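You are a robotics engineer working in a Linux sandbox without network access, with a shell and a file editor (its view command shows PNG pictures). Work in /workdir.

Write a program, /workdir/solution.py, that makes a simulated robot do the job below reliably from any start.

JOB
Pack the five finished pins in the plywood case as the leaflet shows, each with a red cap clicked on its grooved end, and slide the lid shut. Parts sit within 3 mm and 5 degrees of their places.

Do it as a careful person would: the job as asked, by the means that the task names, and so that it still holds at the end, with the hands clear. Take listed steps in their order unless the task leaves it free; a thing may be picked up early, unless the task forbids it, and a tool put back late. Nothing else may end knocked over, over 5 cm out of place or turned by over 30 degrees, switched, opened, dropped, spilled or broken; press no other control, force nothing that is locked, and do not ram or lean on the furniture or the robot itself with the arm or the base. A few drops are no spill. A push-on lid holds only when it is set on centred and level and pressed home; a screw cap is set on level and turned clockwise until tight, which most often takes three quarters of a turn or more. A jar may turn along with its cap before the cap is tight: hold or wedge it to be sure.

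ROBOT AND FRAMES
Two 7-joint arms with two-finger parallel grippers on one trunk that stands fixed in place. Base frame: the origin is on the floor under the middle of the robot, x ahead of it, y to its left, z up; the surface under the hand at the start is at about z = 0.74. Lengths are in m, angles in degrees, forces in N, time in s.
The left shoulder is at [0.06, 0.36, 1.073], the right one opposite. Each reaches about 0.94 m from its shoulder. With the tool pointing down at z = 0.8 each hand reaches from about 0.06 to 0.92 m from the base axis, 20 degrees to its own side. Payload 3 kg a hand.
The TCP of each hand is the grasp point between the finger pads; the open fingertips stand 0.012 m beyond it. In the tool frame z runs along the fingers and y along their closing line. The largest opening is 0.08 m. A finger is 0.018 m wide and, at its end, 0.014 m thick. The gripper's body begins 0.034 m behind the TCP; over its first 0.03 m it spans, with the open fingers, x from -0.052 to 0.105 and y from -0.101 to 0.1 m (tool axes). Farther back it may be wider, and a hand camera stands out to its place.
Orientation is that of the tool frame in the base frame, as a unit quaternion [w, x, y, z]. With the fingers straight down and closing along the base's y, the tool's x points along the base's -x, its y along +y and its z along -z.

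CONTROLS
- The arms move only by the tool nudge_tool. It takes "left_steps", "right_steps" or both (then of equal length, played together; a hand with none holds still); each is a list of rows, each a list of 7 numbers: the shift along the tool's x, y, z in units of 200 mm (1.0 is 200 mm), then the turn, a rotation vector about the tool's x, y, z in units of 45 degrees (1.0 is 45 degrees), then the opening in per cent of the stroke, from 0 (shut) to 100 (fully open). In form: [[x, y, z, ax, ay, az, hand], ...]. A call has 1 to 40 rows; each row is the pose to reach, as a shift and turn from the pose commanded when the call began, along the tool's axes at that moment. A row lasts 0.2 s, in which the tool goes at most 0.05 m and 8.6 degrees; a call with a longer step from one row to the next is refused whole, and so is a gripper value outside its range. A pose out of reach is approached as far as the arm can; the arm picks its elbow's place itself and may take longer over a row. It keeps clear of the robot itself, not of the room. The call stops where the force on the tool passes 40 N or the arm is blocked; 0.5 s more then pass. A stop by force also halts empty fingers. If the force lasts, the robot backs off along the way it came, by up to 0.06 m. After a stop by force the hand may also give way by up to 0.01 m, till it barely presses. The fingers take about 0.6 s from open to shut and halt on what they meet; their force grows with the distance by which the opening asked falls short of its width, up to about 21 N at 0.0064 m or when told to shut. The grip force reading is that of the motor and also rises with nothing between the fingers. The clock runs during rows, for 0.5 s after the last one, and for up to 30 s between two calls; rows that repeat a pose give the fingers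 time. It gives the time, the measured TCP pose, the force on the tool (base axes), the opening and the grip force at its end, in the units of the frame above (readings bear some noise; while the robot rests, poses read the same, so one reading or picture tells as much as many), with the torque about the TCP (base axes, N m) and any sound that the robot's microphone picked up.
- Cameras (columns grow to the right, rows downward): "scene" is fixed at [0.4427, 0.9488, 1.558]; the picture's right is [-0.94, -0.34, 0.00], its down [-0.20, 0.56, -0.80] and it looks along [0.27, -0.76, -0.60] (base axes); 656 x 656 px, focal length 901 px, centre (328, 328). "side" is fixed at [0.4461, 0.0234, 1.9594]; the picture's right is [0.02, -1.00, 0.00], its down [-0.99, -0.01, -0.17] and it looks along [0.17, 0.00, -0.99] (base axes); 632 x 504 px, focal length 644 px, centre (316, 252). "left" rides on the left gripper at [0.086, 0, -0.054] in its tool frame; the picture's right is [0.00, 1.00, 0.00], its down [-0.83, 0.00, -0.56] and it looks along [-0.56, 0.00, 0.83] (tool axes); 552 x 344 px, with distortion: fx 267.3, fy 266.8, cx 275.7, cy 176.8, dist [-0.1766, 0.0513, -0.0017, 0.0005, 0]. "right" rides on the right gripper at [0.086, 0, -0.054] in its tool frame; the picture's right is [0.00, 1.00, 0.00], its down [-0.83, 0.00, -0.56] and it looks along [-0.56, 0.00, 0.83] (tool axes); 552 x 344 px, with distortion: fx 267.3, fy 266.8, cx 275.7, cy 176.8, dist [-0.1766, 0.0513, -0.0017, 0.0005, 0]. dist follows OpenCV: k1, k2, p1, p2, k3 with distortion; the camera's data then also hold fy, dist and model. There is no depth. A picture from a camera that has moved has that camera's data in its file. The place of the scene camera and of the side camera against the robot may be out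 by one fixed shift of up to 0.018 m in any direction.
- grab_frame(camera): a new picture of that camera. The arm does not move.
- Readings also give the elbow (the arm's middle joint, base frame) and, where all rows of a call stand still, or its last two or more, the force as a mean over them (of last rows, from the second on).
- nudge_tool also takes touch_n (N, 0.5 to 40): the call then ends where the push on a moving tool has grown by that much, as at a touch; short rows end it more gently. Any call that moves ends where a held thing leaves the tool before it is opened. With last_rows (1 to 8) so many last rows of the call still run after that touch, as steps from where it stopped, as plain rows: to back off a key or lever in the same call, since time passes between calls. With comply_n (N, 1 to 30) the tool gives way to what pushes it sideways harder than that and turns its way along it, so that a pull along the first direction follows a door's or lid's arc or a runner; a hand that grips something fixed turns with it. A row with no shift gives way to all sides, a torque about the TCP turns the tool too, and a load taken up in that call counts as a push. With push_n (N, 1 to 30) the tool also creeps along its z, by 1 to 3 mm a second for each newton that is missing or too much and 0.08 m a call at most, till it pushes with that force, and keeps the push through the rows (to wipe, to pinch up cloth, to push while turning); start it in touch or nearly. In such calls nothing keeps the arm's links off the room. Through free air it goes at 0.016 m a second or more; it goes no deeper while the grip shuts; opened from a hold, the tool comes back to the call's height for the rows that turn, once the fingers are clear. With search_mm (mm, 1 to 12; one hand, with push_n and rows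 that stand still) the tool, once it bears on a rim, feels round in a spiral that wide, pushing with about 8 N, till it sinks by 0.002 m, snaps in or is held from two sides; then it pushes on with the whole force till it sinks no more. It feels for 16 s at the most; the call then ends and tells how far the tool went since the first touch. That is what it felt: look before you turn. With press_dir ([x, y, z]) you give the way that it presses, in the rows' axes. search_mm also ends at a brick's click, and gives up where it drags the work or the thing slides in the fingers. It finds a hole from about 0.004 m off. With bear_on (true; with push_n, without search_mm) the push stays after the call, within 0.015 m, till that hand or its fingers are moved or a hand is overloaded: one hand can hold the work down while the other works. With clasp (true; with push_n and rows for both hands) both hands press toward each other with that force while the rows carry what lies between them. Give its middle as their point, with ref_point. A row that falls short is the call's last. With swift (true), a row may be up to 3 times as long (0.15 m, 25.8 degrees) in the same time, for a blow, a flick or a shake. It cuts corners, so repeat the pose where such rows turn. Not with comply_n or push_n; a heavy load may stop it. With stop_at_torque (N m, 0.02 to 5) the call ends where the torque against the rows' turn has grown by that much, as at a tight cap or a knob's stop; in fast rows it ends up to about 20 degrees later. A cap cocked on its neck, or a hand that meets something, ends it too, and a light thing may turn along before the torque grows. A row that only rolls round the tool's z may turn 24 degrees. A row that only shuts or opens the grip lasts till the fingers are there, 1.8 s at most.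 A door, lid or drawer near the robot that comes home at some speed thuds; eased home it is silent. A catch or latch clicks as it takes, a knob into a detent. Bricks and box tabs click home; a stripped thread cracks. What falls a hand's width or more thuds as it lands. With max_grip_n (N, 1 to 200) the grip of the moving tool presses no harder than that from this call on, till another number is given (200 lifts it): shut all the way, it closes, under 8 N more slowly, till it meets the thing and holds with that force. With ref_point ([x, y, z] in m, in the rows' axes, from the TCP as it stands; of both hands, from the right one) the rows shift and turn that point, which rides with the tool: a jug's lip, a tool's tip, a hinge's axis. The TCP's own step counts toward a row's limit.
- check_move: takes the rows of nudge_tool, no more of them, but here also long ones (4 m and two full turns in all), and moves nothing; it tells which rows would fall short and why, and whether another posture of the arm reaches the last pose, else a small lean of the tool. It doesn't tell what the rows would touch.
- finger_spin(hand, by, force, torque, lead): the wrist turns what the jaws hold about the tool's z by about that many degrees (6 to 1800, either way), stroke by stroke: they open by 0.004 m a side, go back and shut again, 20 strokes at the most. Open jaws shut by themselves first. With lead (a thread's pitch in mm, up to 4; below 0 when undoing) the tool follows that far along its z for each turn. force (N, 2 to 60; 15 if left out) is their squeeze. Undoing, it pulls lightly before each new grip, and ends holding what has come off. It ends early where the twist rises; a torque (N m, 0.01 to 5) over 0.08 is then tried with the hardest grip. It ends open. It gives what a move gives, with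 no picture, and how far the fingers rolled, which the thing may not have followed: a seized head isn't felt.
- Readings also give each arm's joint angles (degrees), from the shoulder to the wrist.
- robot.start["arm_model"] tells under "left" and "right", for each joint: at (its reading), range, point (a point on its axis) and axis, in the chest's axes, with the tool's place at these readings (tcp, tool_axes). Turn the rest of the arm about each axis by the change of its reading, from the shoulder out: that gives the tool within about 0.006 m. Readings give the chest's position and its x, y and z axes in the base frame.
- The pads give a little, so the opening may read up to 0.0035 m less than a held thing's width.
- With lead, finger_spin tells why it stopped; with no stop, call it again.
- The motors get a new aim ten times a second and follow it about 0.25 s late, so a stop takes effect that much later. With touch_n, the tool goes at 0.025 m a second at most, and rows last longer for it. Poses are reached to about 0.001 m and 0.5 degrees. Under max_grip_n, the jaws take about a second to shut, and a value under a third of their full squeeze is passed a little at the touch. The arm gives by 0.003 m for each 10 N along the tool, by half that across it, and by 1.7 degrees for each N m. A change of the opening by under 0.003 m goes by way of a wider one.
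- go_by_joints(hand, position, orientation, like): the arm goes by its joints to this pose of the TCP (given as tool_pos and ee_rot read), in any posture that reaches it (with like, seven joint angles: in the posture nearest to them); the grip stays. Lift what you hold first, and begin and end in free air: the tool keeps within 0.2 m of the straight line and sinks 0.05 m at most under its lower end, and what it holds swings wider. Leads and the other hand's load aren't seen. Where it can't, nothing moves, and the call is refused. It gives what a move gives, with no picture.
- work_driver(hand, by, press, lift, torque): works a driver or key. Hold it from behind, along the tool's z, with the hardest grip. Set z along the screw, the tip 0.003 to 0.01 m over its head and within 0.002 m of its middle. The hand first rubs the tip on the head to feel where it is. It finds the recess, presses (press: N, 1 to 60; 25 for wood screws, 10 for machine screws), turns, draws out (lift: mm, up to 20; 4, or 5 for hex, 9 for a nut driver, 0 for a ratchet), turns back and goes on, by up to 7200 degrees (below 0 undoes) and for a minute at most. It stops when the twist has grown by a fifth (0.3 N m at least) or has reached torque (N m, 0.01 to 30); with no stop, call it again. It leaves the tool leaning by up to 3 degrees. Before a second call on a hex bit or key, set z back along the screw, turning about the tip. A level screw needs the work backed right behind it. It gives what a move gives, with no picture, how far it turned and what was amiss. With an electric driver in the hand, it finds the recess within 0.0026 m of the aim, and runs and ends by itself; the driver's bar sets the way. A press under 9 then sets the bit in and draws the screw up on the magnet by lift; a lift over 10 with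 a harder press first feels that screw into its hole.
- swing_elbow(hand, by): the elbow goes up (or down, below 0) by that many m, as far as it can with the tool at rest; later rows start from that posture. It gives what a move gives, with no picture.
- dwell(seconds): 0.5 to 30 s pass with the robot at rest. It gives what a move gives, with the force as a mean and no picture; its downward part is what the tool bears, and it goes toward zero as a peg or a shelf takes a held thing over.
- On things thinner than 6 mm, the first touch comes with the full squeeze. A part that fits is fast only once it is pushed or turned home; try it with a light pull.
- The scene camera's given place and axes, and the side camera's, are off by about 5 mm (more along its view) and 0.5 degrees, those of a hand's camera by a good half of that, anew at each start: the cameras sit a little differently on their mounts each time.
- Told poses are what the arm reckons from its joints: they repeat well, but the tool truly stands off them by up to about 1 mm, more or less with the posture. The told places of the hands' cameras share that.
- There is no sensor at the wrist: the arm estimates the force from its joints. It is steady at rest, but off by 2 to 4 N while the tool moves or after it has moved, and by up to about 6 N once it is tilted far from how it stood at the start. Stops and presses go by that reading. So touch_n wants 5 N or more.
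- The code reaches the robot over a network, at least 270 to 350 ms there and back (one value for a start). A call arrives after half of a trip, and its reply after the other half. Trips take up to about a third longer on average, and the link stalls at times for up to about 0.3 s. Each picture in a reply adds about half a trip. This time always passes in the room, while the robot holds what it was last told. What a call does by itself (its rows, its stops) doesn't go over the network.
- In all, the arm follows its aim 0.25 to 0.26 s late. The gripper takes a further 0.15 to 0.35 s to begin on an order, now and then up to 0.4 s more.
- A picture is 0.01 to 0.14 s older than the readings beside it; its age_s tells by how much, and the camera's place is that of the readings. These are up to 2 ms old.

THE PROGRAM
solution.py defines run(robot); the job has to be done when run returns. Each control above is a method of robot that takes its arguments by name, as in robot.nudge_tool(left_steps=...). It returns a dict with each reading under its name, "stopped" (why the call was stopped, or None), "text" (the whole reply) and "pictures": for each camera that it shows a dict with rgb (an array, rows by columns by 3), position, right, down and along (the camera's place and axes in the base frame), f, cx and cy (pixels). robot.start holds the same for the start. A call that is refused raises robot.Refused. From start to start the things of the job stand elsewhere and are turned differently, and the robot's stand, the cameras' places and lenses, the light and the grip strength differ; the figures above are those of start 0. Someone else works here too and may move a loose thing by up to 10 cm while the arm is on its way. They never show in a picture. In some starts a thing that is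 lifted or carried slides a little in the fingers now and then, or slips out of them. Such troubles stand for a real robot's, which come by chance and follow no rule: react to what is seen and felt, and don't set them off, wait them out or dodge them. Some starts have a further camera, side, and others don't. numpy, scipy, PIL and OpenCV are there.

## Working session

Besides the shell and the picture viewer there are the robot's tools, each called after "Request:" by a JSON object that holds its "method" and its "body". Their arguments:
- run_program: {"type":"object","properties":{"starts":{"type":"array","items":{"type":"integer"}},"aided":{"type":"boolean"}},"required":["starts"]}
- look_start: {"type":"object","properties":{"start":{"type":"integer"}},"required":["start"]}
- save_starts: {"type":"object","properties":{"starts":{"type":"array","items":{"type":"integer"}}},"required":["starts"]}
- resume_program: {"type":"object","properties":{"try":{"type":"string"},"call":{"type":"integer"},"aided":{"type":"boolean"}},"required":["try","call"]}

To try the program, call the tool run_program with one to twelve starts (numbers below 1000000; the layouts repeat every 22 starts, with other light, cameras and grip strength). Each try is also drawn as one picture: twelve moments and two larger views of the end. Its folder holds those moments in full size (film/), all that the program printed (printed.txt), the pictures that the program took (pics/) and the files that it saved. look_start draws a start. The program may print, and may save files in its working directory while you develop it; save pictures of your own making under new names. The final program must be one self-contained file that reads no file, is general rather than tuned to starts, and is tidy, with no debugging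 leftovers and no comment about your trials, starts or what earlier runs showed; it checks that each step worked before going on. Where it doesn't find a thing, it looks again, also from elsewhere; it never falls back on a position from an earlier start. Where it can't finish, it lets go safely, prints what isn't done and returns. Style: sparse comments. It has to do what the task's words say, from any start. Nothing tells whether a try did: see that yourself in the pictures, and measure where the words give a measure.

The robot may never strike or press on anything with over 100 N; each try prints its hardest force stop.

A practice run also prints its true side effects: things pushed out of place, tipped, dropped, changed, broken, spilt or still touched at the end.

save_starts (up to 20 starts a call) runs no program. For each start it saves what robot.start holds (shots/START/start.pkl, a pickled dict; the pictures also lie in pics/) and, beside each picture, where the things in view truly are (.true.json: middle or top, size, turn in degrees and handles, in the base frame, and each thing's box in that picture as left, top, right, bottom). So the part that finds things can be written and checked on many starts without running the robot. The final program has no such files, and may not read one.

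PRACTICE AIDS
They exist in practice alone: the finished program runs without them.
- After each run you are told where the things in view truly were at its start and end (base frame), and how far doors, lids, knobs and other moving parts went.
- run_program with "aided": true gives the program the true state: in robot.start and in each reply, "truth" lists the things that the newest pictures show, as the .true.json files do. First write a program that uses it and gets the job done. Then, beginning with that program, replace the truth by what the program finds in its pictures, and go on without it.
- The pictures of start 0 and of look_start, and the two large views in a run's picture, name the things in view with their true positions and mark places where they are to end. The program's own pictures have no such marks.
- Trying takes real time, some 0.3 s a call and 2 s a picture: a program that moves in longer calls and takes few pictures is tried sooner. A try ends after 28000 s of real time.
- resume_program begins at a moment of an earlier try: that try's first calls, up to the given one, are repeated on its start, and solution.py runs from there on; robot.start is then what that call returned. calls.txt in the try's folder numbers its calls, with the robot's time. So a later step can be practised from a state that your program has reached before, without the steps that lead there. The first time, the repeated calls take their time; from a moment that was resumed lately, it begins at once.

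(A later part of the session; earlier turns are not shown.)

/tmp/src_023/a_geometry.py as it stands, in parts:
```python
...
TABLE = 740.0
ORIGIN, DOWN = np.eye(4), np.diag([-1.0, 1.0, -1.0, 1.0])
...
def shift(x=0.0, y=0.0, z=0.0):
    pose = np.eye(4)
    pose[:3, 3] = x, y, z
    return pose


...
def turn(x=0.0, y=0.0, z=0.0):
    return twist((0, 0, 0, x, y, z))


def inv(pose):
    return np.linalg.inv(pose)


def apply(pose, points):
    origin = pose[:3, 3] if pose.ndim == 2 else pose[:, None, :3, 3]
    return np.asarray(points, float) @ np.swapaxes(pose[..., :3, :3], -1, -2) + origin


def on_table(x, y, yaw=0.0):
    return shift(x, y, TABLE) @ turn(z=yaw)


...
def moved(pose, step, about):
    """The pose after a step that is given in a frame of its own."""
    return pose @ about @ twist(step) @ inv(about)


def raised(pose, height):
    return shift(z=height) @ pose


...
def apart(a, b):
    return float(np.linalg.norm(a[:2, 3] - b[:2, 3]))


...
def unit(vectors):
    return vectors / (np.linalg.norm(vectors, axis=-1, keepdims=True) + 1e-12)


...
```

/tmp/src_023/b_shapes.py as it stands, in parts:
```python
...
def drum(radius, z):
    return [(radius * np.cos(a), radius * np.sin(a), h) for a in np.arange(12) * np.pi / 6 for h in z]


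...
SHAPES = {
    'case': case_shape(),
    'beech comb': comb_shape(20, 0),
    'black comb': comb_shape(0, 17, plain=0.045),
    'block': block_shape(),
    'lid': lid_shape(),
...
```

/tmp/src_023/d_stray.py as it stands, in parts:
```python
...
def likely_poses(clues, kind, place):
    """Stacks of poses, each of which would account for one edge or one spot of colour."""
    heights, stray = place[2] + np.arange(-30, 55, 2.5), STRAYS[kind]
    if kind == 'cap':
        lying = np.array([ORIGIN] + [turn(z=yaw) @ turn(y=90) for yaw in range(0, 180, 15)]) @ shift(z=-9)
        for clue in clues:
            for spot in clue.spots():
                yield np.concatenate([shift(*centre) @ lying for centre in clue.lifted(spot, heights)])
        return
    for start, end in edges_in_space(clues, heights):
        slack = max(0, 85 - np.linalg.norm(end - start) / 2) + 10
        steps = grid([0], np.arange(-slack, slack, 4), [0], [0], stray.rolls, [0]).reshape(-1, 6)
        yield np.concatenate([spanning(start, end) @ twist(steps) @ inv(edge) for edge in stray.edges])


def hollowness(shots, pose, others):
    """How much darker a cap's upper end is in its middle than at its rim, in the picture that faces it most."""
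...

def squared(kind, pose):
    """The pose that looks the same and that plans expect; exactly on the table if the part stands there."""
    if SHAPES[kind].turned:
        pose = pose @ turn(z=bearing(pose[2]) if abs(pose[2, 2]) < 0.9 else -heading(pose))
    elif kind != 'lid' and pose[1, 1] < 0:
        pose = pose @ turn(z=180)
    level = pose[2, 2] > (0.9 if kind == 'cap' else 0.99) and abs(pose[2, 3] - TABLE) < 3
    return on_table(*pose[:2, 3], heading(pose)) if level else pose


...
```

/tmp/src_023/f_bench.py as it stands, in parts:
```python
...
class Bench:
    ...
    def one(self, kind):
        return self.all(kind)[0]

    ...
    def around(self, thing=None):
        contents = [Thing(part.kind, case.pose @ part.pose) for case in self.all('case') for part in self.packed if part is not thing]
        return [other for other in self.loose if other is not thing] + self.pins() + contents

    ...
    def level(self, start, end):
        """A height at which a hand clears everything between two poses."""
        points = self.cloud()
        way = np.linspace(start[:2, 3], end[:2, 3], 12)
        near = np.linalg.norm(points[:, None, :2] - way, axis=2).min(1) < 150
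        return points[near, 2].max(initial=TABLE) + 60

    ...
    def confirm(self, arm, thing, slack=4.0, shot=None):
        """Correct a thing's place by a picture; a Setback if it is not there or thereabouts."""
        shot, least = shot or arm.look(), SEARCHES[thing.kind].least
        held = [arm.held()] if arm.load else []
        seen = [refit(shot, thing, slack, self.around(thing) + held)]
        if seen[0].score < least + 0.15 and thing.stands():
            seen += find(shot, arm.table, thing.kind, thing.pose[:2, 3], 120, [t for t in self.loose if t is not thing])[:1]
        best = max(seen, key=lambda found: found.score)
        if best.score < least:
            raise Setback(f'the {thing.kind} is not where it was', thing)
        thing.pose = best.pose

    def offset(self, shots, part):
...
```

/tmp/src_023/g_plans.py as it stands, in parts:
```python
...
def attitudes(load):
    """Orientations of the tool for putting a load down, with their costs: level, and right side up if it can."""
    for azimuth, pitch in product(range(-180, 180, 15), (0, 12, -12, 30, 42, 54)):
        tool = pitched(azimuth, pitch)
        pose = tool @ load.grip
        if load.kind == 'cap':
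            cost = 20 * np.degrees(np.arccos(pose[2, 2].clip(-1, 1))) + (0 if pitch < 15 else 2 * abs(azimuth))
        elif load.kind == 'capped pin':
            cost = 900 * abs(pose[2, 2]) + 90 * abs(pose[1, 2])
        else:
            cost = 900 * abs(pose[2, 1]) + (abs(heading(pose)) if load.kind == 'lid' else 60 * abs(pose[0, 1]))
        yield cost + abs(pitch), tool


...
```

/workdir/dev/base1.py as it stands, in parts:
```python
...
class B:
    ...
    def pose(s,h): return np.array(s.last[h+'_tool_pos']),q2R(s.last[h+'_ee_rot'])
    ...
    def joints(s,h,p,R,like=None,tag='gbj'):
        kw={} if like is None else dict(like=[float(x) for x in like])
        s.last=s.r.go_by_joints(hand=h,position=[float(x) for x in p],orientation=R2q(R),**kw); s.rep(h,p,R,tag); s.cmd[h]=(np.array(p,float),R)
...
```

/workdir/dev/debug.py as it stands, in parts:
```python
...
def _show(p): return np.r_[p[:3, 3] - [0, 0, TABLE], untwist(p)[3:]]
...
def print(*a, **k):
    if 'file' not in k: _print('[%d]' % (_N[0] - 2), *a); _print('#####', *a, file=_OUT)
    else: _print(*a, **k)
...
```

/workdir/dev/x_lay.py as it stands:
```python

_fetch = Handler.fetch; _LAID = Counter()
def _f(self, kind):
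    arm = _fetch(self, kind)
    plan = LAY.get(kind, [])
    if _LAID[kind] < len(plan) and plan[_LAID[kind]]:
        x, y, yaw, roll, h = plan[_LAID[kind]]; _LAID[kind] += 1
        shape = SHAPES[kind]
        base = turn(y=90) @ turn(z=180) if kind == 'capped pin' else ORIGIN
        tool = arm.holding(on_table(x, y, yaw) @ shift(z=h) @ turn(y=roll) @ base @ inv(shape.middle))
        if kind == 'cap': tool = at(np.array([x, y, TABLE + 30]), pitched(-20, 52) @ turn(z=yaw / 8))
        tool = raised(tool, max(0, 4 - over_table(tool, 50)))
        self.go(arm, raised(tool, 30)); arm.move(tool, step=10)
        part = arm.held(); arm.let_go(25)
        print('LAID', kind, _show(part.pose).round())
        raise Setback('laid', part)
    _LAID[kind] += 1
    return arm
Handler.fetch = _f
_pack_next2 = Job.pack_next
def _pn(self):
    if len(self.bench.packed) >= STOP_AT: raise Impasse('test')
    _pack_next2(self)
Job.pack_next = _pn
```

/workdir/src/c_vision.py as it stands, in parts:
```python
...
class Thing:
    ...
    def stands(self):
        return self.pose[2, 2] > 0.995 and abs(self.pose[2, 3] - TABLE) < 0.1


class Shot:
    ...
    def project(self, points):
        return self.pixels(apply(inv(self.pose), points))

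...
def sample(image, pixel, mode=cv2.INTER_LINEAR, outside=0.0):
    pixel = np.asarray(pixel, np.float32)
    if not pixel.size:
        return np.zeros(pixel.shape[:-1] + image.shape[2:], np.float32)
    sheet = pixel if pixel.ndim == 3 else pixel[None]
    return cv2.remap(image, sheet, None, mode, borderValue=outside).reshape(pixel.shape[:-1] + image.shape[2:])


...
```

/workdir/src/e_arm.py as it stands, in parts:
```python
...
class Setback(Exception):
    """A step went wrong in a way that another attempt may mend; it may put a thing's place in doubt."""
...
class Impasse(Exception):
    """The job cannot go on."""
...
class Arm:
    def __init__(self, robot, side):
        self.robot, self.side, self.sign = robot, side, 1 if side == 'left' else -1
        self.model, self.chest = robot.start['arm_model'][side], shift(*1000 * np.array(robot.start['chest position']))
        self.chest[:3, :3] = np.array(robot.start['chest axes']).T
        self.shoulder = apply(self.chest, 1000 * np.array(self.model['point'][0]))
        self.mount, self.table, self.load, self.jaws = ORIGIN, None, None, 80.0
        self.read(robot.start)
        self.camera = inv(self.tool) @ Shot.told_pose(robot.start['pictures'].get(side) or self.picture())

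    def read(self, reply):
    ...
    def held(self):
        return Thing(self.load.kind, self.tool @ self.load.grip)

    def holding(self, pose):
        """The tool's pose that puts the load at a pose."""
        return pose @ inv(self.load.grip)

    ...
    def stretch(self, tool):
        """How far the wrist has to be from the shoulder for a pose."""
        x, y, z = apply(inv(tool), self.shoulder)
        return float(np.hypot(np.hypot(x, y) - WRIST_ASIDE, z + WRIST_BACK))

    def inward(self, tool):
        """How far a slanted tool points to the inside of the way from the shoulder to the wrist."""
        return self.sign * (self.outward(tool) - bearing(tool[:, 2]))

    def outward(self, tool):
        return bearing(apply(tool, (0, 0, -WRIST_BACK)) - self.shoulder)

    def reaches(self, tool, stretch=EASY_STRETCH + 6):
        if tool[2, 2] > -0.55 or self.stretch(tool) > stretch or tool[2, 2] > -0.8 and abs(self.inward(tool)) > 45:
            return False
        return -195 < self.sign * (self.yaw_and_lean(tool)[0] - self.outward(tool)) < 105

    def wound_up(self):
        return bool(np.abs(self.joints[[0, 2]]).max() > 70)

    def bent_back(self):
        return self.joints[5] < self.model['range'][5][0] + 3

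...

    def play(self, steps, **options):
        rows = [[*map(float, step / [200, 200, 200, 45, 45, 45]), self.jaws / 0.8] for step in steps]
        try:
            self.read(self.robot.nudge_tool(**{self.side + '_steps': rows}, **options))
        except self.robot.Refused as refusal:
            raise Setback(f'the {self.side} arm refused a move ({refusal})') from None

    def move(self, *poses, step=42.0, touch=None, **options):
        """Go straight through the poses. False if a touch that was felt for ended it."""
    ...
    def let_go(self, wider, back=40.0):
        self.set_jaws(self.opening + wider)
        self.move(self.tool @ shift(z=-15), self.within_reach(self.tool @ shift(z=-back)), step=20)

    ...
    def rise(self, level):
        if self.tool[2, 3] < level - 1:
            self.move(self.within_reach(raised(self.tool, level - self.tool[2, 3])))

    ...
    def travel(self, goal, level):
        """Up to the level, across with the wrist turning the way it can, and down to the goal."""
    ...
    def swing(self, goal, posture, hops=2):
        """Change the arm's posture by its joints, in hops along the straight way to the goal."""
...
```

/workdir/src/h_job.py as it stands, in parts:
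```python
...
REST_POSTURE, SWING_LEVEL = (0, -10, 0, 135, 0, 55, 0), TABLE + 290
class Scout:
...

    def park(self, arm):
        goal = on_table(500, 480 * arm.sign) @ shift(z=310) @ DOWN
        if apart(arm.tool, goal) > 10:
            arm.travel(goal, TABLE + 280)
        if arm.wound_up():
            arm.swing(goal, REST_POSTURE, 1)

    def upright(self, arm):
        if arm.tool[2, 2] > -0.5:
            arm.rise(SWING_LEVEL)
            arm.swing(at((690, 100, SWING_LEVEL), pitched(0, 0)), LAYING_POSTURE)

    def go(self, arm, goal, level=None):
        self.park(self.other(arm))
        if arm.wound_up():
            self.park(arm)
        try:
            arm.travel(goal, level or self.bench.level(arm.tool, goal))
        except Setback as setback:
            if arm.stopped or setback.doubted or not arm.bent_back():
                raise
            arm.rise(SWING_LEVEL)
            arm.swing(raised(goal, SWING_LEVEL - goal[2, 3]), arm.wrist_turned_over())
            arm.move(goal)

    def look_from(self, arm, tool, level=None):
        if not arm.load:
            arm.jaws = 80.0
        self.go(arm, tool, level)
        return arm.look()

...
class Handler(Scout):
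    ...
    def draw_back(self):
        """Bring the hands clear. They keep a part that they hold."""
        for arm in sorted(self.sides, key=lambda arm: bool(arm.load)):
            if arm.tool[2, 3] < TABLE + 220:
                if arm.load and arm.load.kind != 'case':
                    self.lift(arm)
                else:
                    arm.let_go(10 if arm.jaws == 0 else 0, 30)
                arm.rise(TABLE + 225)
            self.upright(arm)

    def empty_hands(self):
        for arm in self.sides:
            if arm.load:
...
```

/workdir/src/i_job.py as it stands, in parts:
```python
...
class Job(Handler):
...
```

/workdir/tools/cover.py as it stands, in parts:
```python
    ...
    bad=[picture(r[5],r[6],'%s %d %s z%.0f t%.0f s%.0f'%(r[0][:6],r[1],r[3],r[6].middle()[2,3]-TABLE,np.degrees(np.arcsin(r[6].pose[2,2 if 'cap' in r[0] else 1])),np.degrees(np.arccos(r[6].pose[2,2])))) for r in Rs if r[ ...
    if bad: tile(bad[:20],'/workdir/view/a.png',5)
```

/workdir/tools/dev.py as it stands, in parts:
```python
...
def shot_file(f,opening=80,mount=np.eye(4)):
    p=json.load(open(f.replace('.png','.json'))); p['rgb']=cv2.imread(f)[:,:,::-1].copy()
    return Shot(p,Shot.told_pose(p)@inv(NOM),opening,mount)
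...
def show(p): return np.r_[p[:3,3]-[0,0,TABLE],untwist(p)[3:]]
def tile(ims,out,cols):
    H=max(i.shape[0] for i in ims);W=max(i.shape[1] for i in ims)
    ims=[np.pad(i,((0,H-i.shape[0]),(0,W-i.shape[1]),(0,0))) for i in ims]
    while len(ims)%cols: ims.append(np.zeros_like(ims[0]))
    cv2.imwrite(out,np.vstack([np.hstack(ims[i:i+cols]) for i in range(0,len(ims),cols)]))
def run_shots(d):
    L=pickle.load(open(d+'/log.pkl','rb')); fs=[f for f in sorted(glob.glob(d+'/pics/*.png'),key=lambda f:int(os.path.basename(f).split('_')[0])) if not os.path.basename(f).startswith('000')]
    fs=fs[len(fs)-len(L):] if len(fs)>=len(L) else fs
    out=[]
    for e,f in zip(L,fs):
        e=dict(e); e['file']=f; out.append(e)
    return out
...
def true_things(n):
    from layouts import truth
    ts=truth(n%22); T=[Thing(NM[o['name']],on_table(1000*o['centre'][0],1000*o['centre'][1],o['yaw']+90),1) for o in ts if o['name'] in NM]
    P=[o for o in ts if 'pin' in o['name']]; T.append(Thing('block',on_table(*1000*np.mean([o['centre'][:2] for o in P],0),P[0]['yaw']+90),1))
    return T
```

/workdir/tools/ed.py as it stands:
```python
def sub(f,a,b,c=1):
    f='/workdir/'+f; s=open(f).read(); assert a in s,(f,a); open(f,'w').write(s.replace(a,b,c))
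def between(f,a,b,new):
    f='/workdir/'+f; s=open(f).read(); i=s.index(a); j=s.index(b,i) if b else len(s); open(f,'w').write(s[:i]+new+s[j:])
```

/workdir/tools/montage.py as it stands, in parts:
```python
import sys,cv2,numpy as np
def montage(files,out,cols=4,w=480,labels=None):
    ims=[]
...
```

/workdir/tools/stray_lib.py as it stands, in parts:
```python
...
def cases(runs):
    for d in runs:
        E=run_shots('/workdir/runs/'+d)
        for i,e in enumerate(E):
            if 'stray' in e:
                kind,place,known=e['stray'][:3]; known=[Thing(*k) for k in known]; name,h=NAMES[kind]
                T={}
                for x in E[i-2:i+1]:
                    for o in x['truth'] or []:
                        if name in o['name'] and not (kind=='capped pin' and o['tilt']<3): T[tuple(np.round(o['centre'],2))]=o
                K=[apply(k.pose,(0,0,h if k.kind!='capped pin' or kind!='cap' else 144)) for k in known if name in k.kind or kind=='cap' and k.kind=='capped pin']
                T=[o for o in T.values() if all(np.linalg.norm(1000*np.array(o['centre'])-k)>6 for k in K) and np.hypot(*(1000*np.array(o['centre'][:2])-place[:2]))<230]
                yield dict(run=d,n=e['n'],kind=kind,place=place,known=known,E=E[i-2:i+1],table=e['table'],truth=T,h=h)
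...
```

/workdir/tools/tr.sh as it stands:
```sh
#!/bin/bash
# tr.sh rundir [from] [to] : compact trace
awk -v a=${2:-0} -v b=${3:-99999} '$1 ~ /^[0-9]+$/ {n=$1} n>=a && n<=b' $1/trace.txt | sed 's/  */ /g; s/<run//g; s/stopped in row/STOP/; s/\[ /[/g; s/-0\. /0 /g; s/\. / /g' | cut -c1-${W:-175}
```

Request:
{"method": "resume_program", "body": {"try": "026_start18", "call": 235, "aided": true}}

```text
start 18: the program ran to its end; ended at 623 s after 36 calls; force stops 0; side effects: none; picture: runs/027_start18/film.png
truly, at the start (base frame, m): plywood case middle [0.777, -0.028, 0.769], turned -99.0 degrees; beech comb middle [0.784, -0.276, 0.75], turned -91.0 degrees; black comb middle [0.84, 0.227, 0.748], turned -86.0 degrees; beech comb middle [0.871, -0.292, 0.75], turned -59.0 degrees; black comb middle [0.927, 0.236, 0.748], turned -80.0 degrees; finished steel pin middle [0.748, 0.301, 0.823], turned -87.0 degrees; finished steel pin middle [0.751, 0.256, 0.823], turned -87.0 degrees; finished steel pin middle [0.753, 0.211, 0.823], turned -87.0 degrees; finished steel pin middle [0.756, 0.166, 0.823], turned -87.0 degrees; finished steel pin middle [0.758, 0.121, 0.823], turned -87.0 degrees; sliding plywood lid middle [0.643, -0.258, 0.752], turned -90.0 degrees; red end cap middle [0.68, 0.299, 0.749], turned -124.0 degrees; red end cap middle [0.565, 0.26, 0.749], turned -109.0 degrees; red end cap middle [0.567, 0.166, 0.749], turned -54.0 degrees; red end cap middle [0.634, 0.251, 0.749], turned -91.0 degrees; red end cap middle [0.555, 0.082, 0.749], turned -105.0 degrees
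truly, at the end (base frame, m): plywood case middle [0.679, -0.034, 0.769], turned -101.0 degrees; beech comb middle [0.642, -0.027, 0.756], turned -101.0 degrees; black comb middle [0.84, 0.227, 0.748], turned -86.0 degrees; beech comb middle [0.716, -0.042, 0.756], turned 79.0 degrees; black comb middle [0.927, 0.236, 0.748], turned -80.0 degrees; finished steel pin middle [0.69, 0.029, 0.766], turned -101.0 degrees; finished steel pin middle [0.751, 0.256, 0.823], turned -87.0 degrees; finished steel pin middle [0.753, 0.211, 0.823], turned -87.0 degrees; finished steel pin middle [0.756, 0.166, 0.823], turned -87.0 degrees; finished steel pin middle [0.758, 0.121, 0.823], turned -87.0 degrees; sliding plywood lid middle [0.643, -0.258, 0.752], turned -90.0 degrees; red end cap middle [0.68, 0.299, 0.749], turned -124.0 degrees; red end cap middle [0.613, 0.241, 0.748], turned -134.0 degrees; red end cap middle [0.551, 0.133, 0.749], turned -109.0 degrees; red end cap middle [0.757, 0.015, 0.766], turned -101.0 degrees; red end cap middle [0.555, 0.082, 0.749], turned -105.0 degrees
[255] LAID cap [613. 216.  19. -72.  16. 149.]
[255] Setback: laid.
[260] Setback: the left arm did not get there (None).
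[261] Setback: the left arm did not get there (None).
[262] Setback: the left arm did not get there (None).
[263] Setback: the left arm did not get there (None).
[264] Setback: the left arm did not get there (None).
[265] Setback: the left arm did not get there (None).
[266] Setback: the left arm did not get there (None).
[267] Setback: the left arm did not get there (None).
[267] Not done, as there were too many setbacks. Still to go in: 4 x capped pin, 2 x black comb, 1 x lid.
```

```bash
cd /workdir && W=165 tools/tr.sh runs/027_start18 240 272 | grep -v "LOOK\|look_round"; tail -12 runs/027_start18/calls.txt | cut -c1-420
```

```text
240 570.9 l grasp<take<tackle [564.8 259.9 17.2] yaw -14.8 [-0.1 0 ] w 38.1 F [2 -0.2 -1 ] q 8 30 3 132 -4 18 -1 
241 572.3 l set_jaws<close_on<grasp [564.3 259.6 17.1] yaw -14.8 [0.3 0.2] w 15.7 F [1.1 0 -0.3] q 8 30 2 132 -4 18 0 
242 573.9 l lift<take<tackle [564.1 259.1 57.4] yaw -14.8 [0.3 0.2] w 15.7 F [1.1 0.8 -0.8] q 8 24 3 134 -4 23 -1 
243 580.0 l travel<go<cap_pin [592.2 228.5 216.7] yaw -167.8 [-13.2 -38.6] w 15.7 F [1.3 -1.2 -1.4] q -42 14 62 148 33 -19 -187 
244 582.1 l travel<go<cap_pin [599.6 221.4 218.5] yaw -205.7 [-17.2 -47.8] w 15.7 F [-0.1 -1.5 -0.1] q -22 15 35 150 0 -33 -197 
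245 583.7 l rise<go<cap_pin [599.8 221.4 289.6] yaw -205.6 [-17.2 -47.7] w 15.7 F [-1.3 -0.5 -0.9] q -33 1 41 150 -24 -22 -172 
246 587.3 l swing<swing<go [600.2 221.6 289.7] yaw -84.4 [-1 -35.9] w 15.7 F [0.2 -1.6 -2.3] q -57 -13 75 144 15 5 -77 
247 590.3 l swing<swing<go [599.8 220.4 289.9] yaw 30.4 [-12.4 -28.3] w 15.7 F [0.6 -1.7 -1.7] q -63 -18 79 138 56 23 3 
248 592.1 l swing<swing<swing [600 220.5 289.8] yaw 56.7 [-22.1 -32 ] w 15.7 F [-1.4 -0.2 0.4] q -55 -10 71 138 72 20 12 
249 593.6 l swing<swing<swing [599.6 220.2 290.4] yaw 85.3 [-27.1 -37.6] w 15.7 F [-0.3 -1.2 0.2] q -37 -6 55 138 90 16 21 
250 595.1 l swing<swing<swing [599.8 219.8 290.2] yaw 116.0 [-26 -43.6] w 15.7 F [-0.1 -0.9 -1.1] q -36 -4 54 136 109 12 33 
251 597.0 l swing<swing<swing [599.5 220.4 290.1] yaw -210.2 [-18 -49.1] w 15.7 F [-1.3 -0.6 -0.6] q -22 0 41 128 145 1 24 
252 599.6 l go<cap_pin<pack_pin [599.7 219.7 60.3] yaw -209.9 [-17.5 -48.7] w 15.7 F [0.7 -1.2 -1.7] q 49 32 -32 130 164 32 18 
253 601.6 l cap_pin<pack_pin [600 220.4 29.4] yaw -209.9 [-17.7 -48.9] w 15.7 F [-0.5 -0.9 -0.5] q 61 43 -41 130 164 38 29 
254 603.0 l set_jaws<let_go<cap_pin [600 220.5 29.4] yaw -209.9 [-17.7 -48.9] w 40.6 F [-0.7 -0.9 -1.3] q 61 43 -41 130 164 38 29 
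255 604.8 l let_go<cap_pin<pack_pin [570.3 230.6 54.5] yaw -209.9 [-17.7 -48.9] w 40.6 F [-0.2 -1.3 -1 ] q 64 36 -44 137 163 38 25 
##### LAID cap [613 216 19 -72 16 149.]
##### Setback: laid.
256 605.9 l set_jaws<let_go<draw_back [570.3 230.6 54.5] yaw -209.9 [-17.7 -48.9] w 40.6 F [0 -1.7 -1.1] q 64 36 -44 137 163 38 25 
257 607.5 l let_go<draw_back [547.5 238.8 73 ] yaw -209.9 [-17.7 -48.9] w 40.6 F [-0.5 -1.3 -1.3] q 66 30 -47 142 163 38 22 
258 609.9 l rise<draw_back [547.5 239.2 224.4] yaw -209.9 [-17.6 -49 ] w 40.6 F [0 -0.3 -1.3] q 63 -2 -48 140 164 10 1 
 SNAP 258 hunt cap
##### Setback: the left arm did not get there (None).
 SNAP 260 hunt cap
261 616.7 l travel<park<go [548.2 227.8 262.8] yaw -96.2 [-7.4 -23.1] w 79.7 F [0.1 -1.2 -2.7] q 157 -13 -136 114 163 -33 114 
##### Setback: the left arm did not get there (None).
 SNAP 261 hunt cap
262 617.8 l travel<park<go [547.9 227.8 263.6] yaw -96.1 [-7.5 -23.5] w 79.7 F [0.3 -0.9 -3.2] q 156 -12 -136 115 164 -33 114 
##### Setback: the left arm did not get there (None).
 SNAP 262 hunt cap
263 618.9 l travel<park<go [547.9 227.8 263.6] yaw -96.1 [-7.5 -23.5] w 79.7 F [-0.2 -1 -3.1] q 156 -12 -136 114 164 -33 114 
##### Setback: the left arm did not get there (None).
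 SNAP 263 hunt cap
264 619.9 l travel<park<go [548 227.6 264.9] yaw -96.1 [-7.5 -23.5] w 79.7 F [-0.1 -0.7 -2.3] q 156 -12 -136 114 164 -33 114 
##### Setback: the left arm did not get there (None).
 SNAP 264 hunt cap
265 620.9 l travel<park<go [547.7 228.6 266.9] yaw -96.1 [-7.5 -23.5] w 79.7 F [0.1 -0.9 -2 ] q 156 -12 -135 114 164 -33 113 
##### Setback: the left arm did not get there (None).
 SNAP 265 hunt cap
266 622.0 l travel<park<go [547.6 228.4 268 ] yaw -96.1 [-7.7 -23.9] w 79.7 F [1.1 -2.2 -1.8] q 155 -12 -134 115 164 -33 113 
##### Setback: the left arm did not get there (None).
 SNAP 266 hunt cap
267 623.0 l travel<park<go [547.6 228.3 269.5] yaw -96.1 [-7.7 -23.9] w 79.7 F [0.6 -1.2 -1.1] q 155 -12 -134 114 165 -33 113 
##### Setback: the left arm did not get there (None).
##### Not done, as there were too many setbacks Still to go in: 4 x capped pin, 2 x black comb, 1 x lid.
258 605.9 s nudge_tool
259 607.5 s nudge_tool
260 609.9 s nudge_tool
261 614.6 s nudge_tool
262 615.6 s nudge_tool
263 616.7 s nudge_tool
264 617.8 s nudge_tool
265 618.9 s nudge_tool
266 619.9 s nudge_tool
267 620.9 s nudge_tool
268 622.0 s nudge_tool
269 623.0 s nudge_tool
```

```bash
cd /workdir && ./py - <<'EOF'
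from ed import *
between('src/h_job.py','''        try:
            arm.travel(goal, level or''','''
    def look_from''','''        arm.travel(goal, level or self.bench.level(arm.tool, goal))
''')
between('src/e_arm.py','    def bent_back(self):','    def play(self, steps','''    def at_a_limit(self):
        return bool(np.abs(self.joints[:, None] - self.model['range']).min() < 3)

''')
between('src/e_arm.py','''        if tool[2, 2] > -0.55 or self.stretch''','''        return -195''','''        # The wrist bends back only a little, so near the shoulder a steep slant has to point outward.
        low, high = (-45, 45) if self.stretch(tool) > 640 else (-100, -35)
        if tool[2, 2] > -0.55 or self.stretch(tool) > stretch or tool[2, 2] > -0.8 and not low < self.inward(tool) < high:
            return False
''')
sub('src/h_job.py','''    def park(self, arm):
        goal = on_table(500, 480 * arm.sign) @ shift(z=310) @ DOWN
        if apart(arm.tool, goal) > 10:
            arm.travel(goal, TABLE + 280)
        if arm.wound_up():
            arm.swing(goal, REST_POSTURE, 1)
''','''    def park(self, arm):
        if apart(arm.tool, arm.rest) > 10:
            arm.travel(arm.rest, TABLE + 280)
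        if arm.wound_up():
            arm.swing(arm.rest, REST_POSTURE, 1)
''')
sub('src/e_arm.py','''        self.read(robot.start)
''','''        self.rest = on_table(500, 480 * self.sign) @ shift(z=310) @ DOWN
        self.read(robot.start)
''')
sub('src/h_job.py','''                arm.rise(TABLE + 225)
            self.upright(arm)
''','''                arm.rise(TABLE + 225)
            self.upright(arm)
            if arm.at_a_limit():
                arm.swing(arm.rest, REST_POSTURE, 1)
''')
sub('src/g_plans.py',"+ (0 if pitch < 15 else 2 * abs(azimuth))","+ (0 if pitch < 15 else abs(azimuth - 30))")
EOF
grep -n "54" src/g_plans.py; sed -i 's/tool = at(np.array(\[x, y, TABLE + 30\]), pitched(-20, 52) @ turn(z=yaw \/ 8))/tool = at(np.array([x, y, TABLE + 30]), pitched(yaw, 52))/' dev/x_lay.py
./py tools/snap.py 027_start18 260; cat > dev/x_cfg.py <<'EOF'

LAY = {'cap': [None, (600, 300, 60, -55, 14), None, (620, 230, 30, -60, 14)]}
STOP_AT = 6
EOF
tools/build.sh dev/x_resume.py dev/x_cfg.py dev/x_lay.py
```

```text
119:    for azimuth, pitch in product(range(-180, 180, 15), (0, 12, -12, 30, 42, 54)):
144:        if (part.cloud()[:, 0].min() > 545 and taken.query(part.cloud()[:, :2])[0].min() > margin
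2028 solution.py
```

Request:
{"method": "resume_program", "body": {"try": "027_start18", "call": 260, "aided": true}}

```text
start 18: the program ran to its end; ended at 1412 s after 336 calls; force stops 0; side effects: none; picture: runs/028_start18/film.png
truly, at the start (base frame, m): plywood case middle [0.777, -0.028, 0.769], turned -99.0 degrees; beech comb middle [0.784, -0.276, 0.75], turned -91.0 degrees; black comb middle [0.84, 0.227, 0.748], turned -86.0 degrees; beech comb middle [0.871, -0.292, 0.75], turned -59.0 degrees; black comb middle [0.927, 0.236, 0.748], turned -80.0 degrees; finished steel pin middle [0.748, 0.301, 0.823], turned -87.0 degrees; finished steel pin middle [0.751, 0.256, 0.823], turned -87.0 degrees; finished steel pin middle [0.753, 0.211, 0.823], turned -87.0 degrees; finished steel pin middle [0.756, 0.166, 0.823], turned -87.0 degrees; finished steel pin middle [0.758, 0.121, 0.823], turned -87.0 degrees; sliding plywood lid middle [0.643, -0.258, 0.752], turned -90.0 degrees; red end cap middle [0.68, 0.299, 0.749], turned -124.0 degrees; red end cap middle [0.565, 0.26, 0.749], turned -109.0 degrees; red end cap middle [0.567, 0.166, 0.749], turned -54.0 degrees; red end cap middle [0.634, 0.251, 0.749], turned -91.0 degrees; red end cap middle [0.555, 0.082, 0.749], turned -105.0 degrees
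truly, at the end (base frame, m): plywood case middle [0.679, -0.035, 0.769], turned -101.0 degrees; beech comb middle [0.642, -0.027, 0.756], turned -101.0 degrees; black comb middle [0.84, 0.227, 0.748], turned -86.0 degrees; beech comb middle [0.717, -0.042, 0.756], turned 79.0 degrees; black comb middle [0.927, 0.236, 0.748], turned -80.0 degrees; finished steel pin middle [0.69, 0.029, 0.766], turned -101.0 degrees; finished steel pin middle [0.665, -0.097, 0.766], turned -101.0 degrees; finished steel pin middle [0.684, -0.002, 0.766], turned -101.0 degrees; finished steel pin middle [0.671, -0.065, 0.766], turned -101.0 degrees; finished steel pin middle [0.758, 0.121, 0.823], turned -87.0 degrees; sliding plywood lid middle [0.643, -0.258, 0.752], turned -90.0 degrees; red end cap middle [0.733, -0.11, 0.766], turned -101.0 degrees; red end cap middle [0.751, -0.016, 0.766], turned 79.0 degrees; red end cap middle [0.739, -0.079, 0.766], turned -101.0 degrees; red end cap middle [0.757, 0.016, 0.766], turned -101.0 degrees; red end cap middle [0.597, 0.205, 0.749], turned -101.0 degrees
[261] Setback: the left arm did not get there (None).
[342] LAID cap [607. 312.  20.  55.  23. -97.]
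[342] Setback: laid.
[475] LAID cap [ 631.  237.   19.   62.    0. -110.]
[475] Setback: laid.
[591] Not done, as test. Still to go in: 1 x capped pin, 2 x black comb, 1 x lid.
```

```bash
cd /workdir && W=150 tools/tr.sh runs/028_start18 260 591 | grep -E "put_down|swing.*draw_back|SNAP|fit hunt|####" | cut -c1-150
```

```text
##### Setback: the left arm did not get there (None).
262 620.0 l swing<draw_back [500.2 480.5 309.7] yaw -0.1 [-0.1 0 ] w 79.7 F [0.3 -1.8 0 ] q -6 -14 -9 138 -3 57 -13 
 SNAP 262 hunt cap
 fit hunt<account cap [624.8 227.1 7.1 -22 -84.1 -23.6] d [0 0 0 0 0 -0.] 0.98 ERR [-0.1 0.5 -0.3] tilt 88/86
 fit hunt<account cap [624.4 226.7 7.8 -23.7 -83.4 -25.5] d [0 0 0 0 0 0.] 0.99 ERR [-0.2 0.5 0.5] tilt 88/86
 SNAP 274 capped pin 3
 SNAP 274 tackle cap
281 669.5 l travel<go<put_down [599.2 222 36.1] yaw -149.7 [26.9 -46.7] w 16.0 F [0.7 -1.9 -2.5] q 23 33 -1 127 -112 43 -23 
282 671.5 l put_down<fetch<cap_pin [599.6 222 16 ] yaw -150.2 [27 -46.7] w 16.0 F [0.5 -1.3 -2.5] q 23 36 -1 125 -114 44 -21 
283 672.9 l set_jaws<let_go<put_down [599.6 222.1 16 ] yaw -150.2 [27 -46.7] w 25.9 F [0.2 -1.5 -2.8] q 23 36 -1 125 -114 44 -21 
284 674.8 l let_go<put_down<fetch [571.8 205.5 38.5] yaw -150.2 [27 -46.7] w 25.9 F [0.3 0.1 -1.8] q 25 31 0 131 -110 45 -22 
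 SNAP 284 hunt cap
 fit hunt<account<fetch cap [599.9 220.9 0 0 0 0 ] d [0 0 0 0 0 0.] 0.96 ERR [-0.1 -1.1 0 ] tilt 0/0
 fit hunt<account<fetch cap [599.8 221.6 0 0 0 0 ] d [0 0 0 0 0 0.] 0.99 ERR [-0.2 -0.4 0 ] tilt 0/0
 SNAP 331 capped pin 4
##### LAID cap [607 312 20 55 23 -97.]
##### Setback: laid.
 SNAP 345 hunt cap
 fit hunt<account cap [597.7 293.4 7.5 -91.1 -57.1 -85.5] d [0 0 0 0 0 0.] 0.97 ERR [-0.4 -0.5 -1.1] tilt 88/94
 fit hunt<account cap [597.2 294.2 9.2 -91.2 -56.3 -86.3] d [0 0 0 0 0 -0.] 0.99 ERR [-0.8 0.2 0.7] tilt 88/93
 SNAP 357 capped pin 4
 SNAP 357 tackle cap
364 854.0 l travel<go<put_down [599.2 297.5 36.1] yaw -149.8 [26.8 -47 ] w 16.3 F [0.2 -1.2 -1.3] q 83 79 -64 140 -18 -26 -72 
365 856.0 l put_down<fetch<cap_pin [599.8 296.4 16.3] yaw -149.9 [27.4 -46.9] w 16.0 F [-0.8 0.1 0.1] q 83 82 -62 138 -17 -25 -71 
366 857.7 l set_jaws<let_go<put_down [599.6 296.2 15.6] yaw -150.1 [27 -46.4] w 26.2 F [0 -0.3 -1.3] q 82 81 -62 138 -17 -25 -72 
367 859.5 l let_go<put_down<fetch [571.6 280.6 39.7] yaw -150.1 [27 -46.4] w 26.2 F [-1.4 -0.6 0 ] q 89 77 -64 144 -18 -24 -72 
 SNAP 367 hunt cap
 fit hunt<account<fetch cap [599.1 296.3 20 -178.5 0 2.2] d [0 0 0 0 0 -0.] 0.91 ERR [-0.2 0.5 2 ] tilt 180/178
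 fit hunt<account<fetch cap [598.9 296.1 19.9 -179 0 2.6] d [0 0 0 0 0 -0.] 0.98 ERR [-0.4 0.3 1.9] tilt 180/178
 SNAP 381 tackle cap
388 920.2 l travel<go<put_down [584.1 296.8 35 ] yaw -149.6 [27.2 -46.3] w 16.3 F [0.3 -0.3 -1.4] q 87 84 -68 140 -32 -27 -56 
389 922.3 l put_down<fetch<cap_pin [584.7 297.3 18.7] yaw -150.2 [26.9 -47 ] w 16.3 F [1.1 0.1 -0.2] q 86 85 -65 140 -25 -28 -61 STOP 5 (left hand): t
390 923.7 l set_jaws<let_go<put_down [584.7 297.3 18.7] yaw -150.2 [26.9 -47 ] w 26.2 F [1.1 0.1 -1.5] q 86 85 -65 140 -25 -27 -61 
391 925.5 l let_go<put_down<fetch [556.3 280.8 41.8] yaw -150.2 [26.9 -47 ] w 26.2 F [1.4 -0.1 -1.7] q 92 80 -67 146 -26 -26 -61 
 SNAP 391 hunt cap
 fit hunt<account<fetch cap [577.7 290.8 8.4 -107.1 -32.7 -108.6] d [0 0 0 0 0 -0.] 0.99 ERR [-0.8 -0.1 0.5] tilt 90/89
 fit hunt<account<fetch cap [577.7 290.9 8.8 -108.3 -32.3 -108.5] d [0 0 0 0 0 -0.] 0.99 ERR [-0.8 -0.2 0.9] tilt 90/90
 SNAP 405 tackle cap
412 979.9 l travel<go<put_down [584.5 297 36.1] yaw -150.1 [26.9 -46.7] w 16.0 F [1 -1.5 -0.4] q 87 84 -68 140 -31 -28 -57 
413 981.9 l put_down<fetch<cap_pin [584.6 297 16.7] yaw -149.9 [27.1 -46.9] w 16.0 F [-0.8 -1.1 1.5] q 86 85 -65 139 -26 -27 -60 
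414 983.7 l set_jaws<let_go<put_down [584.4 296.5 15.9] yaw -149.9 [27 -46.8] w 25.9 F [-1.1 -1.8 -0.4] q 86 85 -65 139 -26 -27 -60 
415 985.5 l let_go<put_down<fetch [556.2 280.1 39.1] yaw -149.9 [27.1 -46.9] w 25.9 F [0.4 -0.5 -3.5] q 93 81 -67 145 -27 -26 -60 
 SNAP 415 hunt cap
 fit hunt<account<fetch cap [582.7 295.6 0 0 0 0 ] d [0 0 0 0 0 0.] 0.98 ERR [-1.3 -0.4 0 ] tilt 0/0
 fit hunt<account<fetch cap [583.4 296.3 0 0 0 0 ] d [0 0 0 0 0 0.] 0.99 ERR [-0.6 0.3 0 ] tilt 0/0
 SNAP 464 capped pin 5
##### LAID cap [631 237 19 62 0 -110.]
##### Setback: laid.
 SNAP 478 hunt cap
 fit hunt<account cap [622.1 217.4 7.9 -109 -34.6 -105.7] d [0 0 0 0 0 0.] 0.98 ERR [0.5 0.6 -0.4] tilt 88/92
 fit hunt<account cap [622.3 217.5 9.3 -112.7 -34.5 -103.9] d [0 0 0 0 0 -0.] 0.98 ERR [0.7 0.5 0.6] tilt 88/95
 SNAP 490 capped pin 5
 SNAP 490 tackle cap
497 1177.4 l travel<go<put_down [599.1 221.8 37.2] yaw -150.1 [26.7 -46.5] w 16.0 F [0.2 -0.6 -1.4] q 24 32 -2 127 -112 42 -23 
498 1179.4 l put_down<fetch<cap_pin [599.9 222.3 16.2] yaw -149.9 [26.9 -47 ] w 16.0 F [0.3 -1.2 0.1] q 24 36 -2 125 -114 44 -21 
499 1180.8 l set_jaws<let_go<put_down [599.8 222 16.3] yaw -149.5 [27.3 -46.7] w 25.9 F [0.2 -0.8 -0.4] q 24 36 -2 125 -113 44 -21 
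500 1182.7 l let_go<put_down<fetch [571.9 205.4 39.7] yaw -149.5 [27.3 -46.7] w 25.9 F [1.4 -1 -2 ] q 26 30 0 131 -110 45 -22 
 SNAP 500 hunt cap
 fit hunt<account<fetch cap [597.5 220.8 20.4 -178.3 0 1.5] d [0 0 0 0 0 -0.] 0.89 ERR [-0.6 0 2.4] tilt 180/178
 fit hunt<account<fetch cap [597.7 220.7 20 -179.4 0 -0.5] d [0 0 0 0 0 0.] 0.98 ERR [-0.2 -0.2 2 ] tilt 180/179
 SNAP 512 tackle cap
519 1237.8 l travel<go<put_down [599.5 222.6 35.9] yaw -150.1 [27.1 -46.7] w 16.3 F [1.1 -0.2 -3.5] q 54 38 -32 125 -106 28 -16 
520 1240.2 l put_down<fetch<cap_pin [599.7 221.3 19.3] yaw -150.0 [27.2 -46.6] w 16.3 F [0.6 -0.6 0.4] q 53 41 -31 124 -107 28 -14 STOP 6 (left hand):
521 1241.7 l set_jaws<let_go<put_down [599.7 221.3 19.2] yaw -150.0 [27.2 -46.6] w 26.2 F [0.8 -0.7 -1.4] q 53 41 -31 124 -107 28 -14 
522 1243.5 l let_go<put_down<fetch [572 205.5 42.2] yaw -150.0 [27.2 -46.6] w 26.2 F [1 -0.7 -1.5] q 56 35 -31 130 -104 30 -17 
 SNAP 522 hunt cap
 fit hunt<account<fetch cap [592.8 212.4 8 -110.5 -29.5 -110.4] d [0 0 0 0 0 -0.] 0.99 ERR [-0.4 -0.1 0 ] tilt 90/90
 fit hunt<account<fetch cap [593.2 212.3 9 -110.3 -29.9 -110.1] d [0 0 0 0 0 -0.] 0.99 ERR [-0.1 -0.1 1 ] tilt 90/90
 SNAP 534 tackle cap
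541 1290.5 l travel<go<put_down [599.2 207.5 36.8] yaw -149.8 [27.1 -46.5] w 15.7 F [0.4 0 -1.3] q 89 71 -57 135 6 -11 -94 
542 1292.5 l put_down<fetch<cap_pin [599.4 206.3 16.6] yaw -149.8 [27.1 -46.5] w 15.7 F [1 0 -2.] q 88 74 -56 134 7 -11 -92 
543 1293.9 l set_jaws<let_go<put_down [599.3 206.4 16.6] yaw -150.2 [26.8 -46.7] w 25.9 F [0.4 0.4 -1.5] q 88 74 -55 134 7 -12 -93 
544 1295.8 l let_go<put_down<fetch [571.5 190.4 40.2] yaw -150.2 [26.8 -46.7] w 25.9 F [0.7 -1 -2.5] q 95 70 -58 139 7 -10 -92 
 SNAP 544 hunt cap
 fit hunt<account<fetch cap [595.9 205.1 0 0 0 0 ] d [0 0 0 0 0 -0.] 0.98 ERR [-1.1 0.1 0 ] tilt 0/0
 fit hunt<account<fetch cap [596 205.4 0 0 0 0 ] d [0 0 0 0 0 0.] 0.99 ERR [-1 0.4 0 ] tilt 0/0
 SNAP 591 capped pin 6
##### Not done, as test Still to go in: 1 x capped pin, 2 x black comb, 1 x lid.
```

```bash
cd /workdir && cat > tools/hollow.py <<'EOF'
from dev import *
run=sys.argv[1]; E=run_shots('/workdir/runs/'+run); ims=[]
import inspect
for i,e in enumerate(E):
    if 'stray' in e and e['stray'][0]=='cap' and e['fits'] and e['fits'][-1][0]=='cap':
        shots=[shot_file(x['file'],x['opening'],x['mount']) for x in E[i-2:i+1]]
        if shots[0].tool[2,3]>TABLE+200: continue
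        P=e['fits'][-1][1]
        if abs(P[2,2])>0.5: continue
        F=moved(P,(0,0,0,180,0,0),SHAPES['cap'].middle)
        print(e['n'],'chosen %.2f flipped %.2f'%(hollowness(shots,P,[]),hollowness(shots,F,[])))
        for s in shots:
            c=s.project(apply(P,(0,0,9))).astype(int); im=s.lens['rgb'][max(0,c[1]-30):c[1]+30,max(0,c[0]-30):c[0]+30,::-1]
            im=cv2.resize((255*(im/255.)**0.7).astype(np.uint8),None,fx=4,fy=4,interpolation=cv2.INTER_CUBIC)
            for q in s.project(apply(P@shift(z=18),drum(7,[0]))): cv2.circle(im,tuple(((q-c+30.5)*4).astype(int).tolist()),1,(255,255,0),-1)
            cv2.putText(im,str(e['n']),(3,15),0,.5,(0,255,255),1); ims.append(im)
tile(ims,'/workdir/view/a.png',6)
EOF
./py tools/hollow.py 028_start18
```

```text
274 chosen -0.06 flipped -0.03
357 chosen -0.03 flipped -0.03
405 chosen -0.05 flipped 0.13
```

View /workdir/view/a.png

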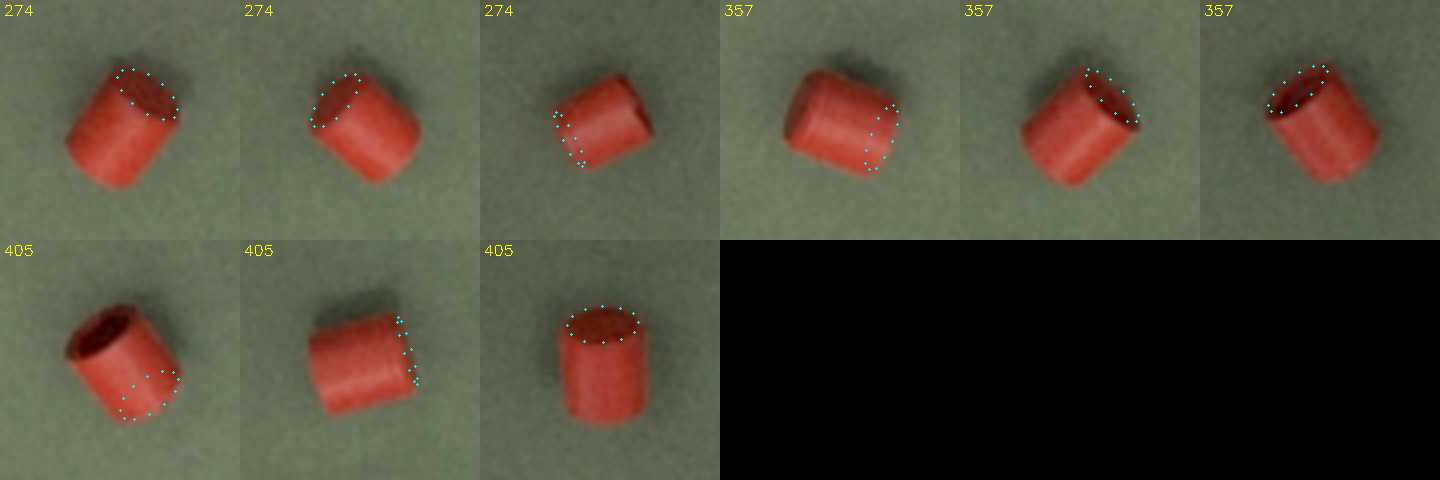

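```bash
cd /workdir && cat > tools/hollow2.py <<'EOF'
from dev import *
for run in sys.argv[1:]:
  E=run_shots('/workdir/runs/'+run)
  for i,e in enumerate(E):
    caps=[f for f in e['fits'] if f[0]=='cap']
    if 'stray' in e and e['stray'][0]=='cap' and caps and caps[-1][2]>0.7:
        shots=[shot_file(x['file'],x['opening'],x['mount']) for x in E[i-2:i+1]]
        if shots[0].tool[2,3]>TABLE+200: continue
        P=caps[-1][1]; F=moved(P,(0,0,0,180,0,0),SHAPES['cap'].middle); out=[]
        for Q in (P,F):
            top=Q@shift(z=18); o=[]
            for s in shots:
                f=unit(apply(inv(top),s.pose[:3,3]))[2]
                if f<0.1: continue
                v=lambda r:sample(s.log,s.project(apply(top,np.concatenate([drum(k,[0]) for k in r]))))[:,0]
                o.append('f%.2f: %.2f %.2f'%(f,np.median(v([7.5]))-v([0,2,4]).min(),v([7]).mean()-v([2.5]).mean()))
            out.append(' | '.join(o))
        print(run,e['n'],'z%.1f'%P[2,2],' TOP ',out[0],'   OTHER ',out[1])
EOF
./py tools/hollow2.py 026_start18 028_start18 022_start14 022_start15 022_start16 022_start11
```

```text
026_start18 176 z-0.0  TOP  f0.45: 0.08 -0.00 | f0.26: 0.06 -0.02    OTHER  f0.30: 0.33 0.12
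026_start18 200 z1.0  TOP  f0.83: -0.18 -0.11 | f0.83: -0.15 -0.09 | f0.83: -0.10 -0.08    OTHER  
028_start18 274 z0.1  TOP  f0.48: 0.05 0.02 | f0.41: 0.10 0.06    OTHER  f0.13: 0.03 -0.06
028_start18 296 z1.0  TOP  f0.83: -0.15 -0.10 | f0.83: -0.16 -0.11 | f0.86: -0.14 -0.11    OTHER  
028_start18 357 z-0.1  TOP  f0.31: 0.08 -0.03 | f0.37: 0.21 0.07    OTHER  f0.26: 0.08 0.05
028_start18 381 z-1.0  TOP      OTHER  f0.81: 1.32 0.86 | f0.81: 0.98 0.67 | f0.84: 1.03 0.73
028_start18 405 z0.0  TOP  f0.12: 0.09 -0.02 | f0.51: 0.11 0.04    OTHER  f0.42: 0.62 0.46
028_start18 429 z1.0  TOP  f0.83: -0.15 -0.11 | f0.83: -0.16 -0.10 | f0.83: -0.13 -0.09    OTHER  
028_start18 490 z-0.1  TOP  f0.40: 0.27 0.01    OTHER  f0.49: 0.20 0.15
028_start18 512 z-1.0  TOP      OTHER  f0.83: 1.20 0.90 | f0.82: 0.92 0.66 | f0.82: 0.94 0.63
028_start18 534 z-0.0  TOP  f0.51: 0.01 -0.00    OTHER  f0.44: 0.41 0.27
028_start18 558 z1.0  TOP  f0.83: -0.16 -0.12 | f0.83: -0.16 -0.10 | f0.83: -0.14 -0.09    OTHER  
022_start15 279 z1.0  TOP  f0.82: -0.17 -0.11 | f0.88: -0.21 -0.14 | f0.88: -0.21 -0.18    OTHER  
022_start16 150 z1.0  TOP  f0.83: -0.18 -0.11 | f0.85: -0.19 -0.12 | f0.86: -0.16 -0.11    OTHER  
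```

```bash
cd /workdir && ./py - <<'EOF'
from ed import *
sub('src/d_stray.py','''def squared(kind''','''def right_way_round(shots, cap, others):
    """A cap's pose, turned end for end if its hollow end was taken for the closed one."""
    return min((cap, moved(cap, (0, 0, 0, 180, 0, 0), SHAPES['cap'].middle)), key=lambda pose: hollowness(shots, pose, others))


def squared(kind''')
between('src/d_stray.py',"""    if kind == 'cap':
        flipped""",None,'''    return Thing(kind, squared(kind, right_way_round(shots, thing.pose, known) if kind == 'cap' else thing.pose), thing.score)


''')
sub('src/f_bench.py','''        thing.pose = best.pose
''','''        fallen_cap = thing.kind == 'cap' and not thing.stands()
        thing.pose = right_way_round([shot], best.pose, self.around(thing)) if fallen_cap else best.pose
''')
EOF
cat > dev/x_lay2.py <<'EOF'

# lay a part in a given pose relative to a thing (release from just above), then doubt it
_fetch = Handler.fetch; _LAID = Counter()
def _lay(self, arm, kind):
    plan = LAY.get(kind, []); k = _LAID[kind]; _LAID[kind] += 1
    if k < len(plan) and plan[k]:
        ref, x, y, z, yaw, tilt = plan[k]
        base = turn(y=90) @ turn(z=180) if kind == 'capped pin' else ORIGIN
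        R = ORIGIN @ shift(z=TABLE) if ref is None else self.bench.one(ref).pose
        tool = arm.holding(R @ shift(x, y, z) @ turn(z=yaw) @ turn(y=tilt) @ base @ inv(SHAPES[kind].middle))
        self.go(arm, raised(tool, 30)); arm.move(tool, step=6, touch=8)
        part = arm.held(); arm.let_go(10)
        print('LAID', kind, _show(part.pose).round())
        raise Setback('laid', part)
    return arm
Handler.fetch = lambda self, kind: _lay(self, _fetch(self, kind), kind)
_draw = Job.draw_pin
Job.draw_pin = lambda self: _lay(self, _draw(self), 'capped pin')
_pack_next2 = Job.pack_next
def _pn(self):
    if len(self.bench.packed) >= STOP_AT: raise Impasse('test')
    _pack_next2(self)
Job.pack_next = _pn
EOF
./py - <<'EOF'
from dev import *
for n in (19,21):
    print(n,[(t.kind[:3],*show(t.pose)[[0,1,5]].round().astype(int).tolist()) for t in true_things(n)])
EOF
```

```text
19 [('cas', 763, -44, 8), ('bee', 790, -263, 2), ('bla', 829, 262, -14), ('bee', 919, -218, 3), ('bla', 900, 198, 7), ('lid', 632, -310, 2), ('cap', 758, 424, -12), ('cap', 580, 308, -12), ('cap', 587, 113, -11), ('cap', 617, 240, -16), ('cap', 604, 21, 36), ('blo', 743, 274, 1)]
21 [('cas', 810, -49, 1), ('bee', 797, -250, 0), ('bla', 846, 232, 0), ('bee', 852, -273, 18), ('bla', 891, 155, -11), ('lid', 656, -368, 17), ('cap', 589, 306, 19), ('cap', 556, 185, -6), ('cap', 598, 256, -17), ('cap', 647, 83, 19), ('cap', 596, 28, 32), ('blo', 742, 243, -15)]
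```

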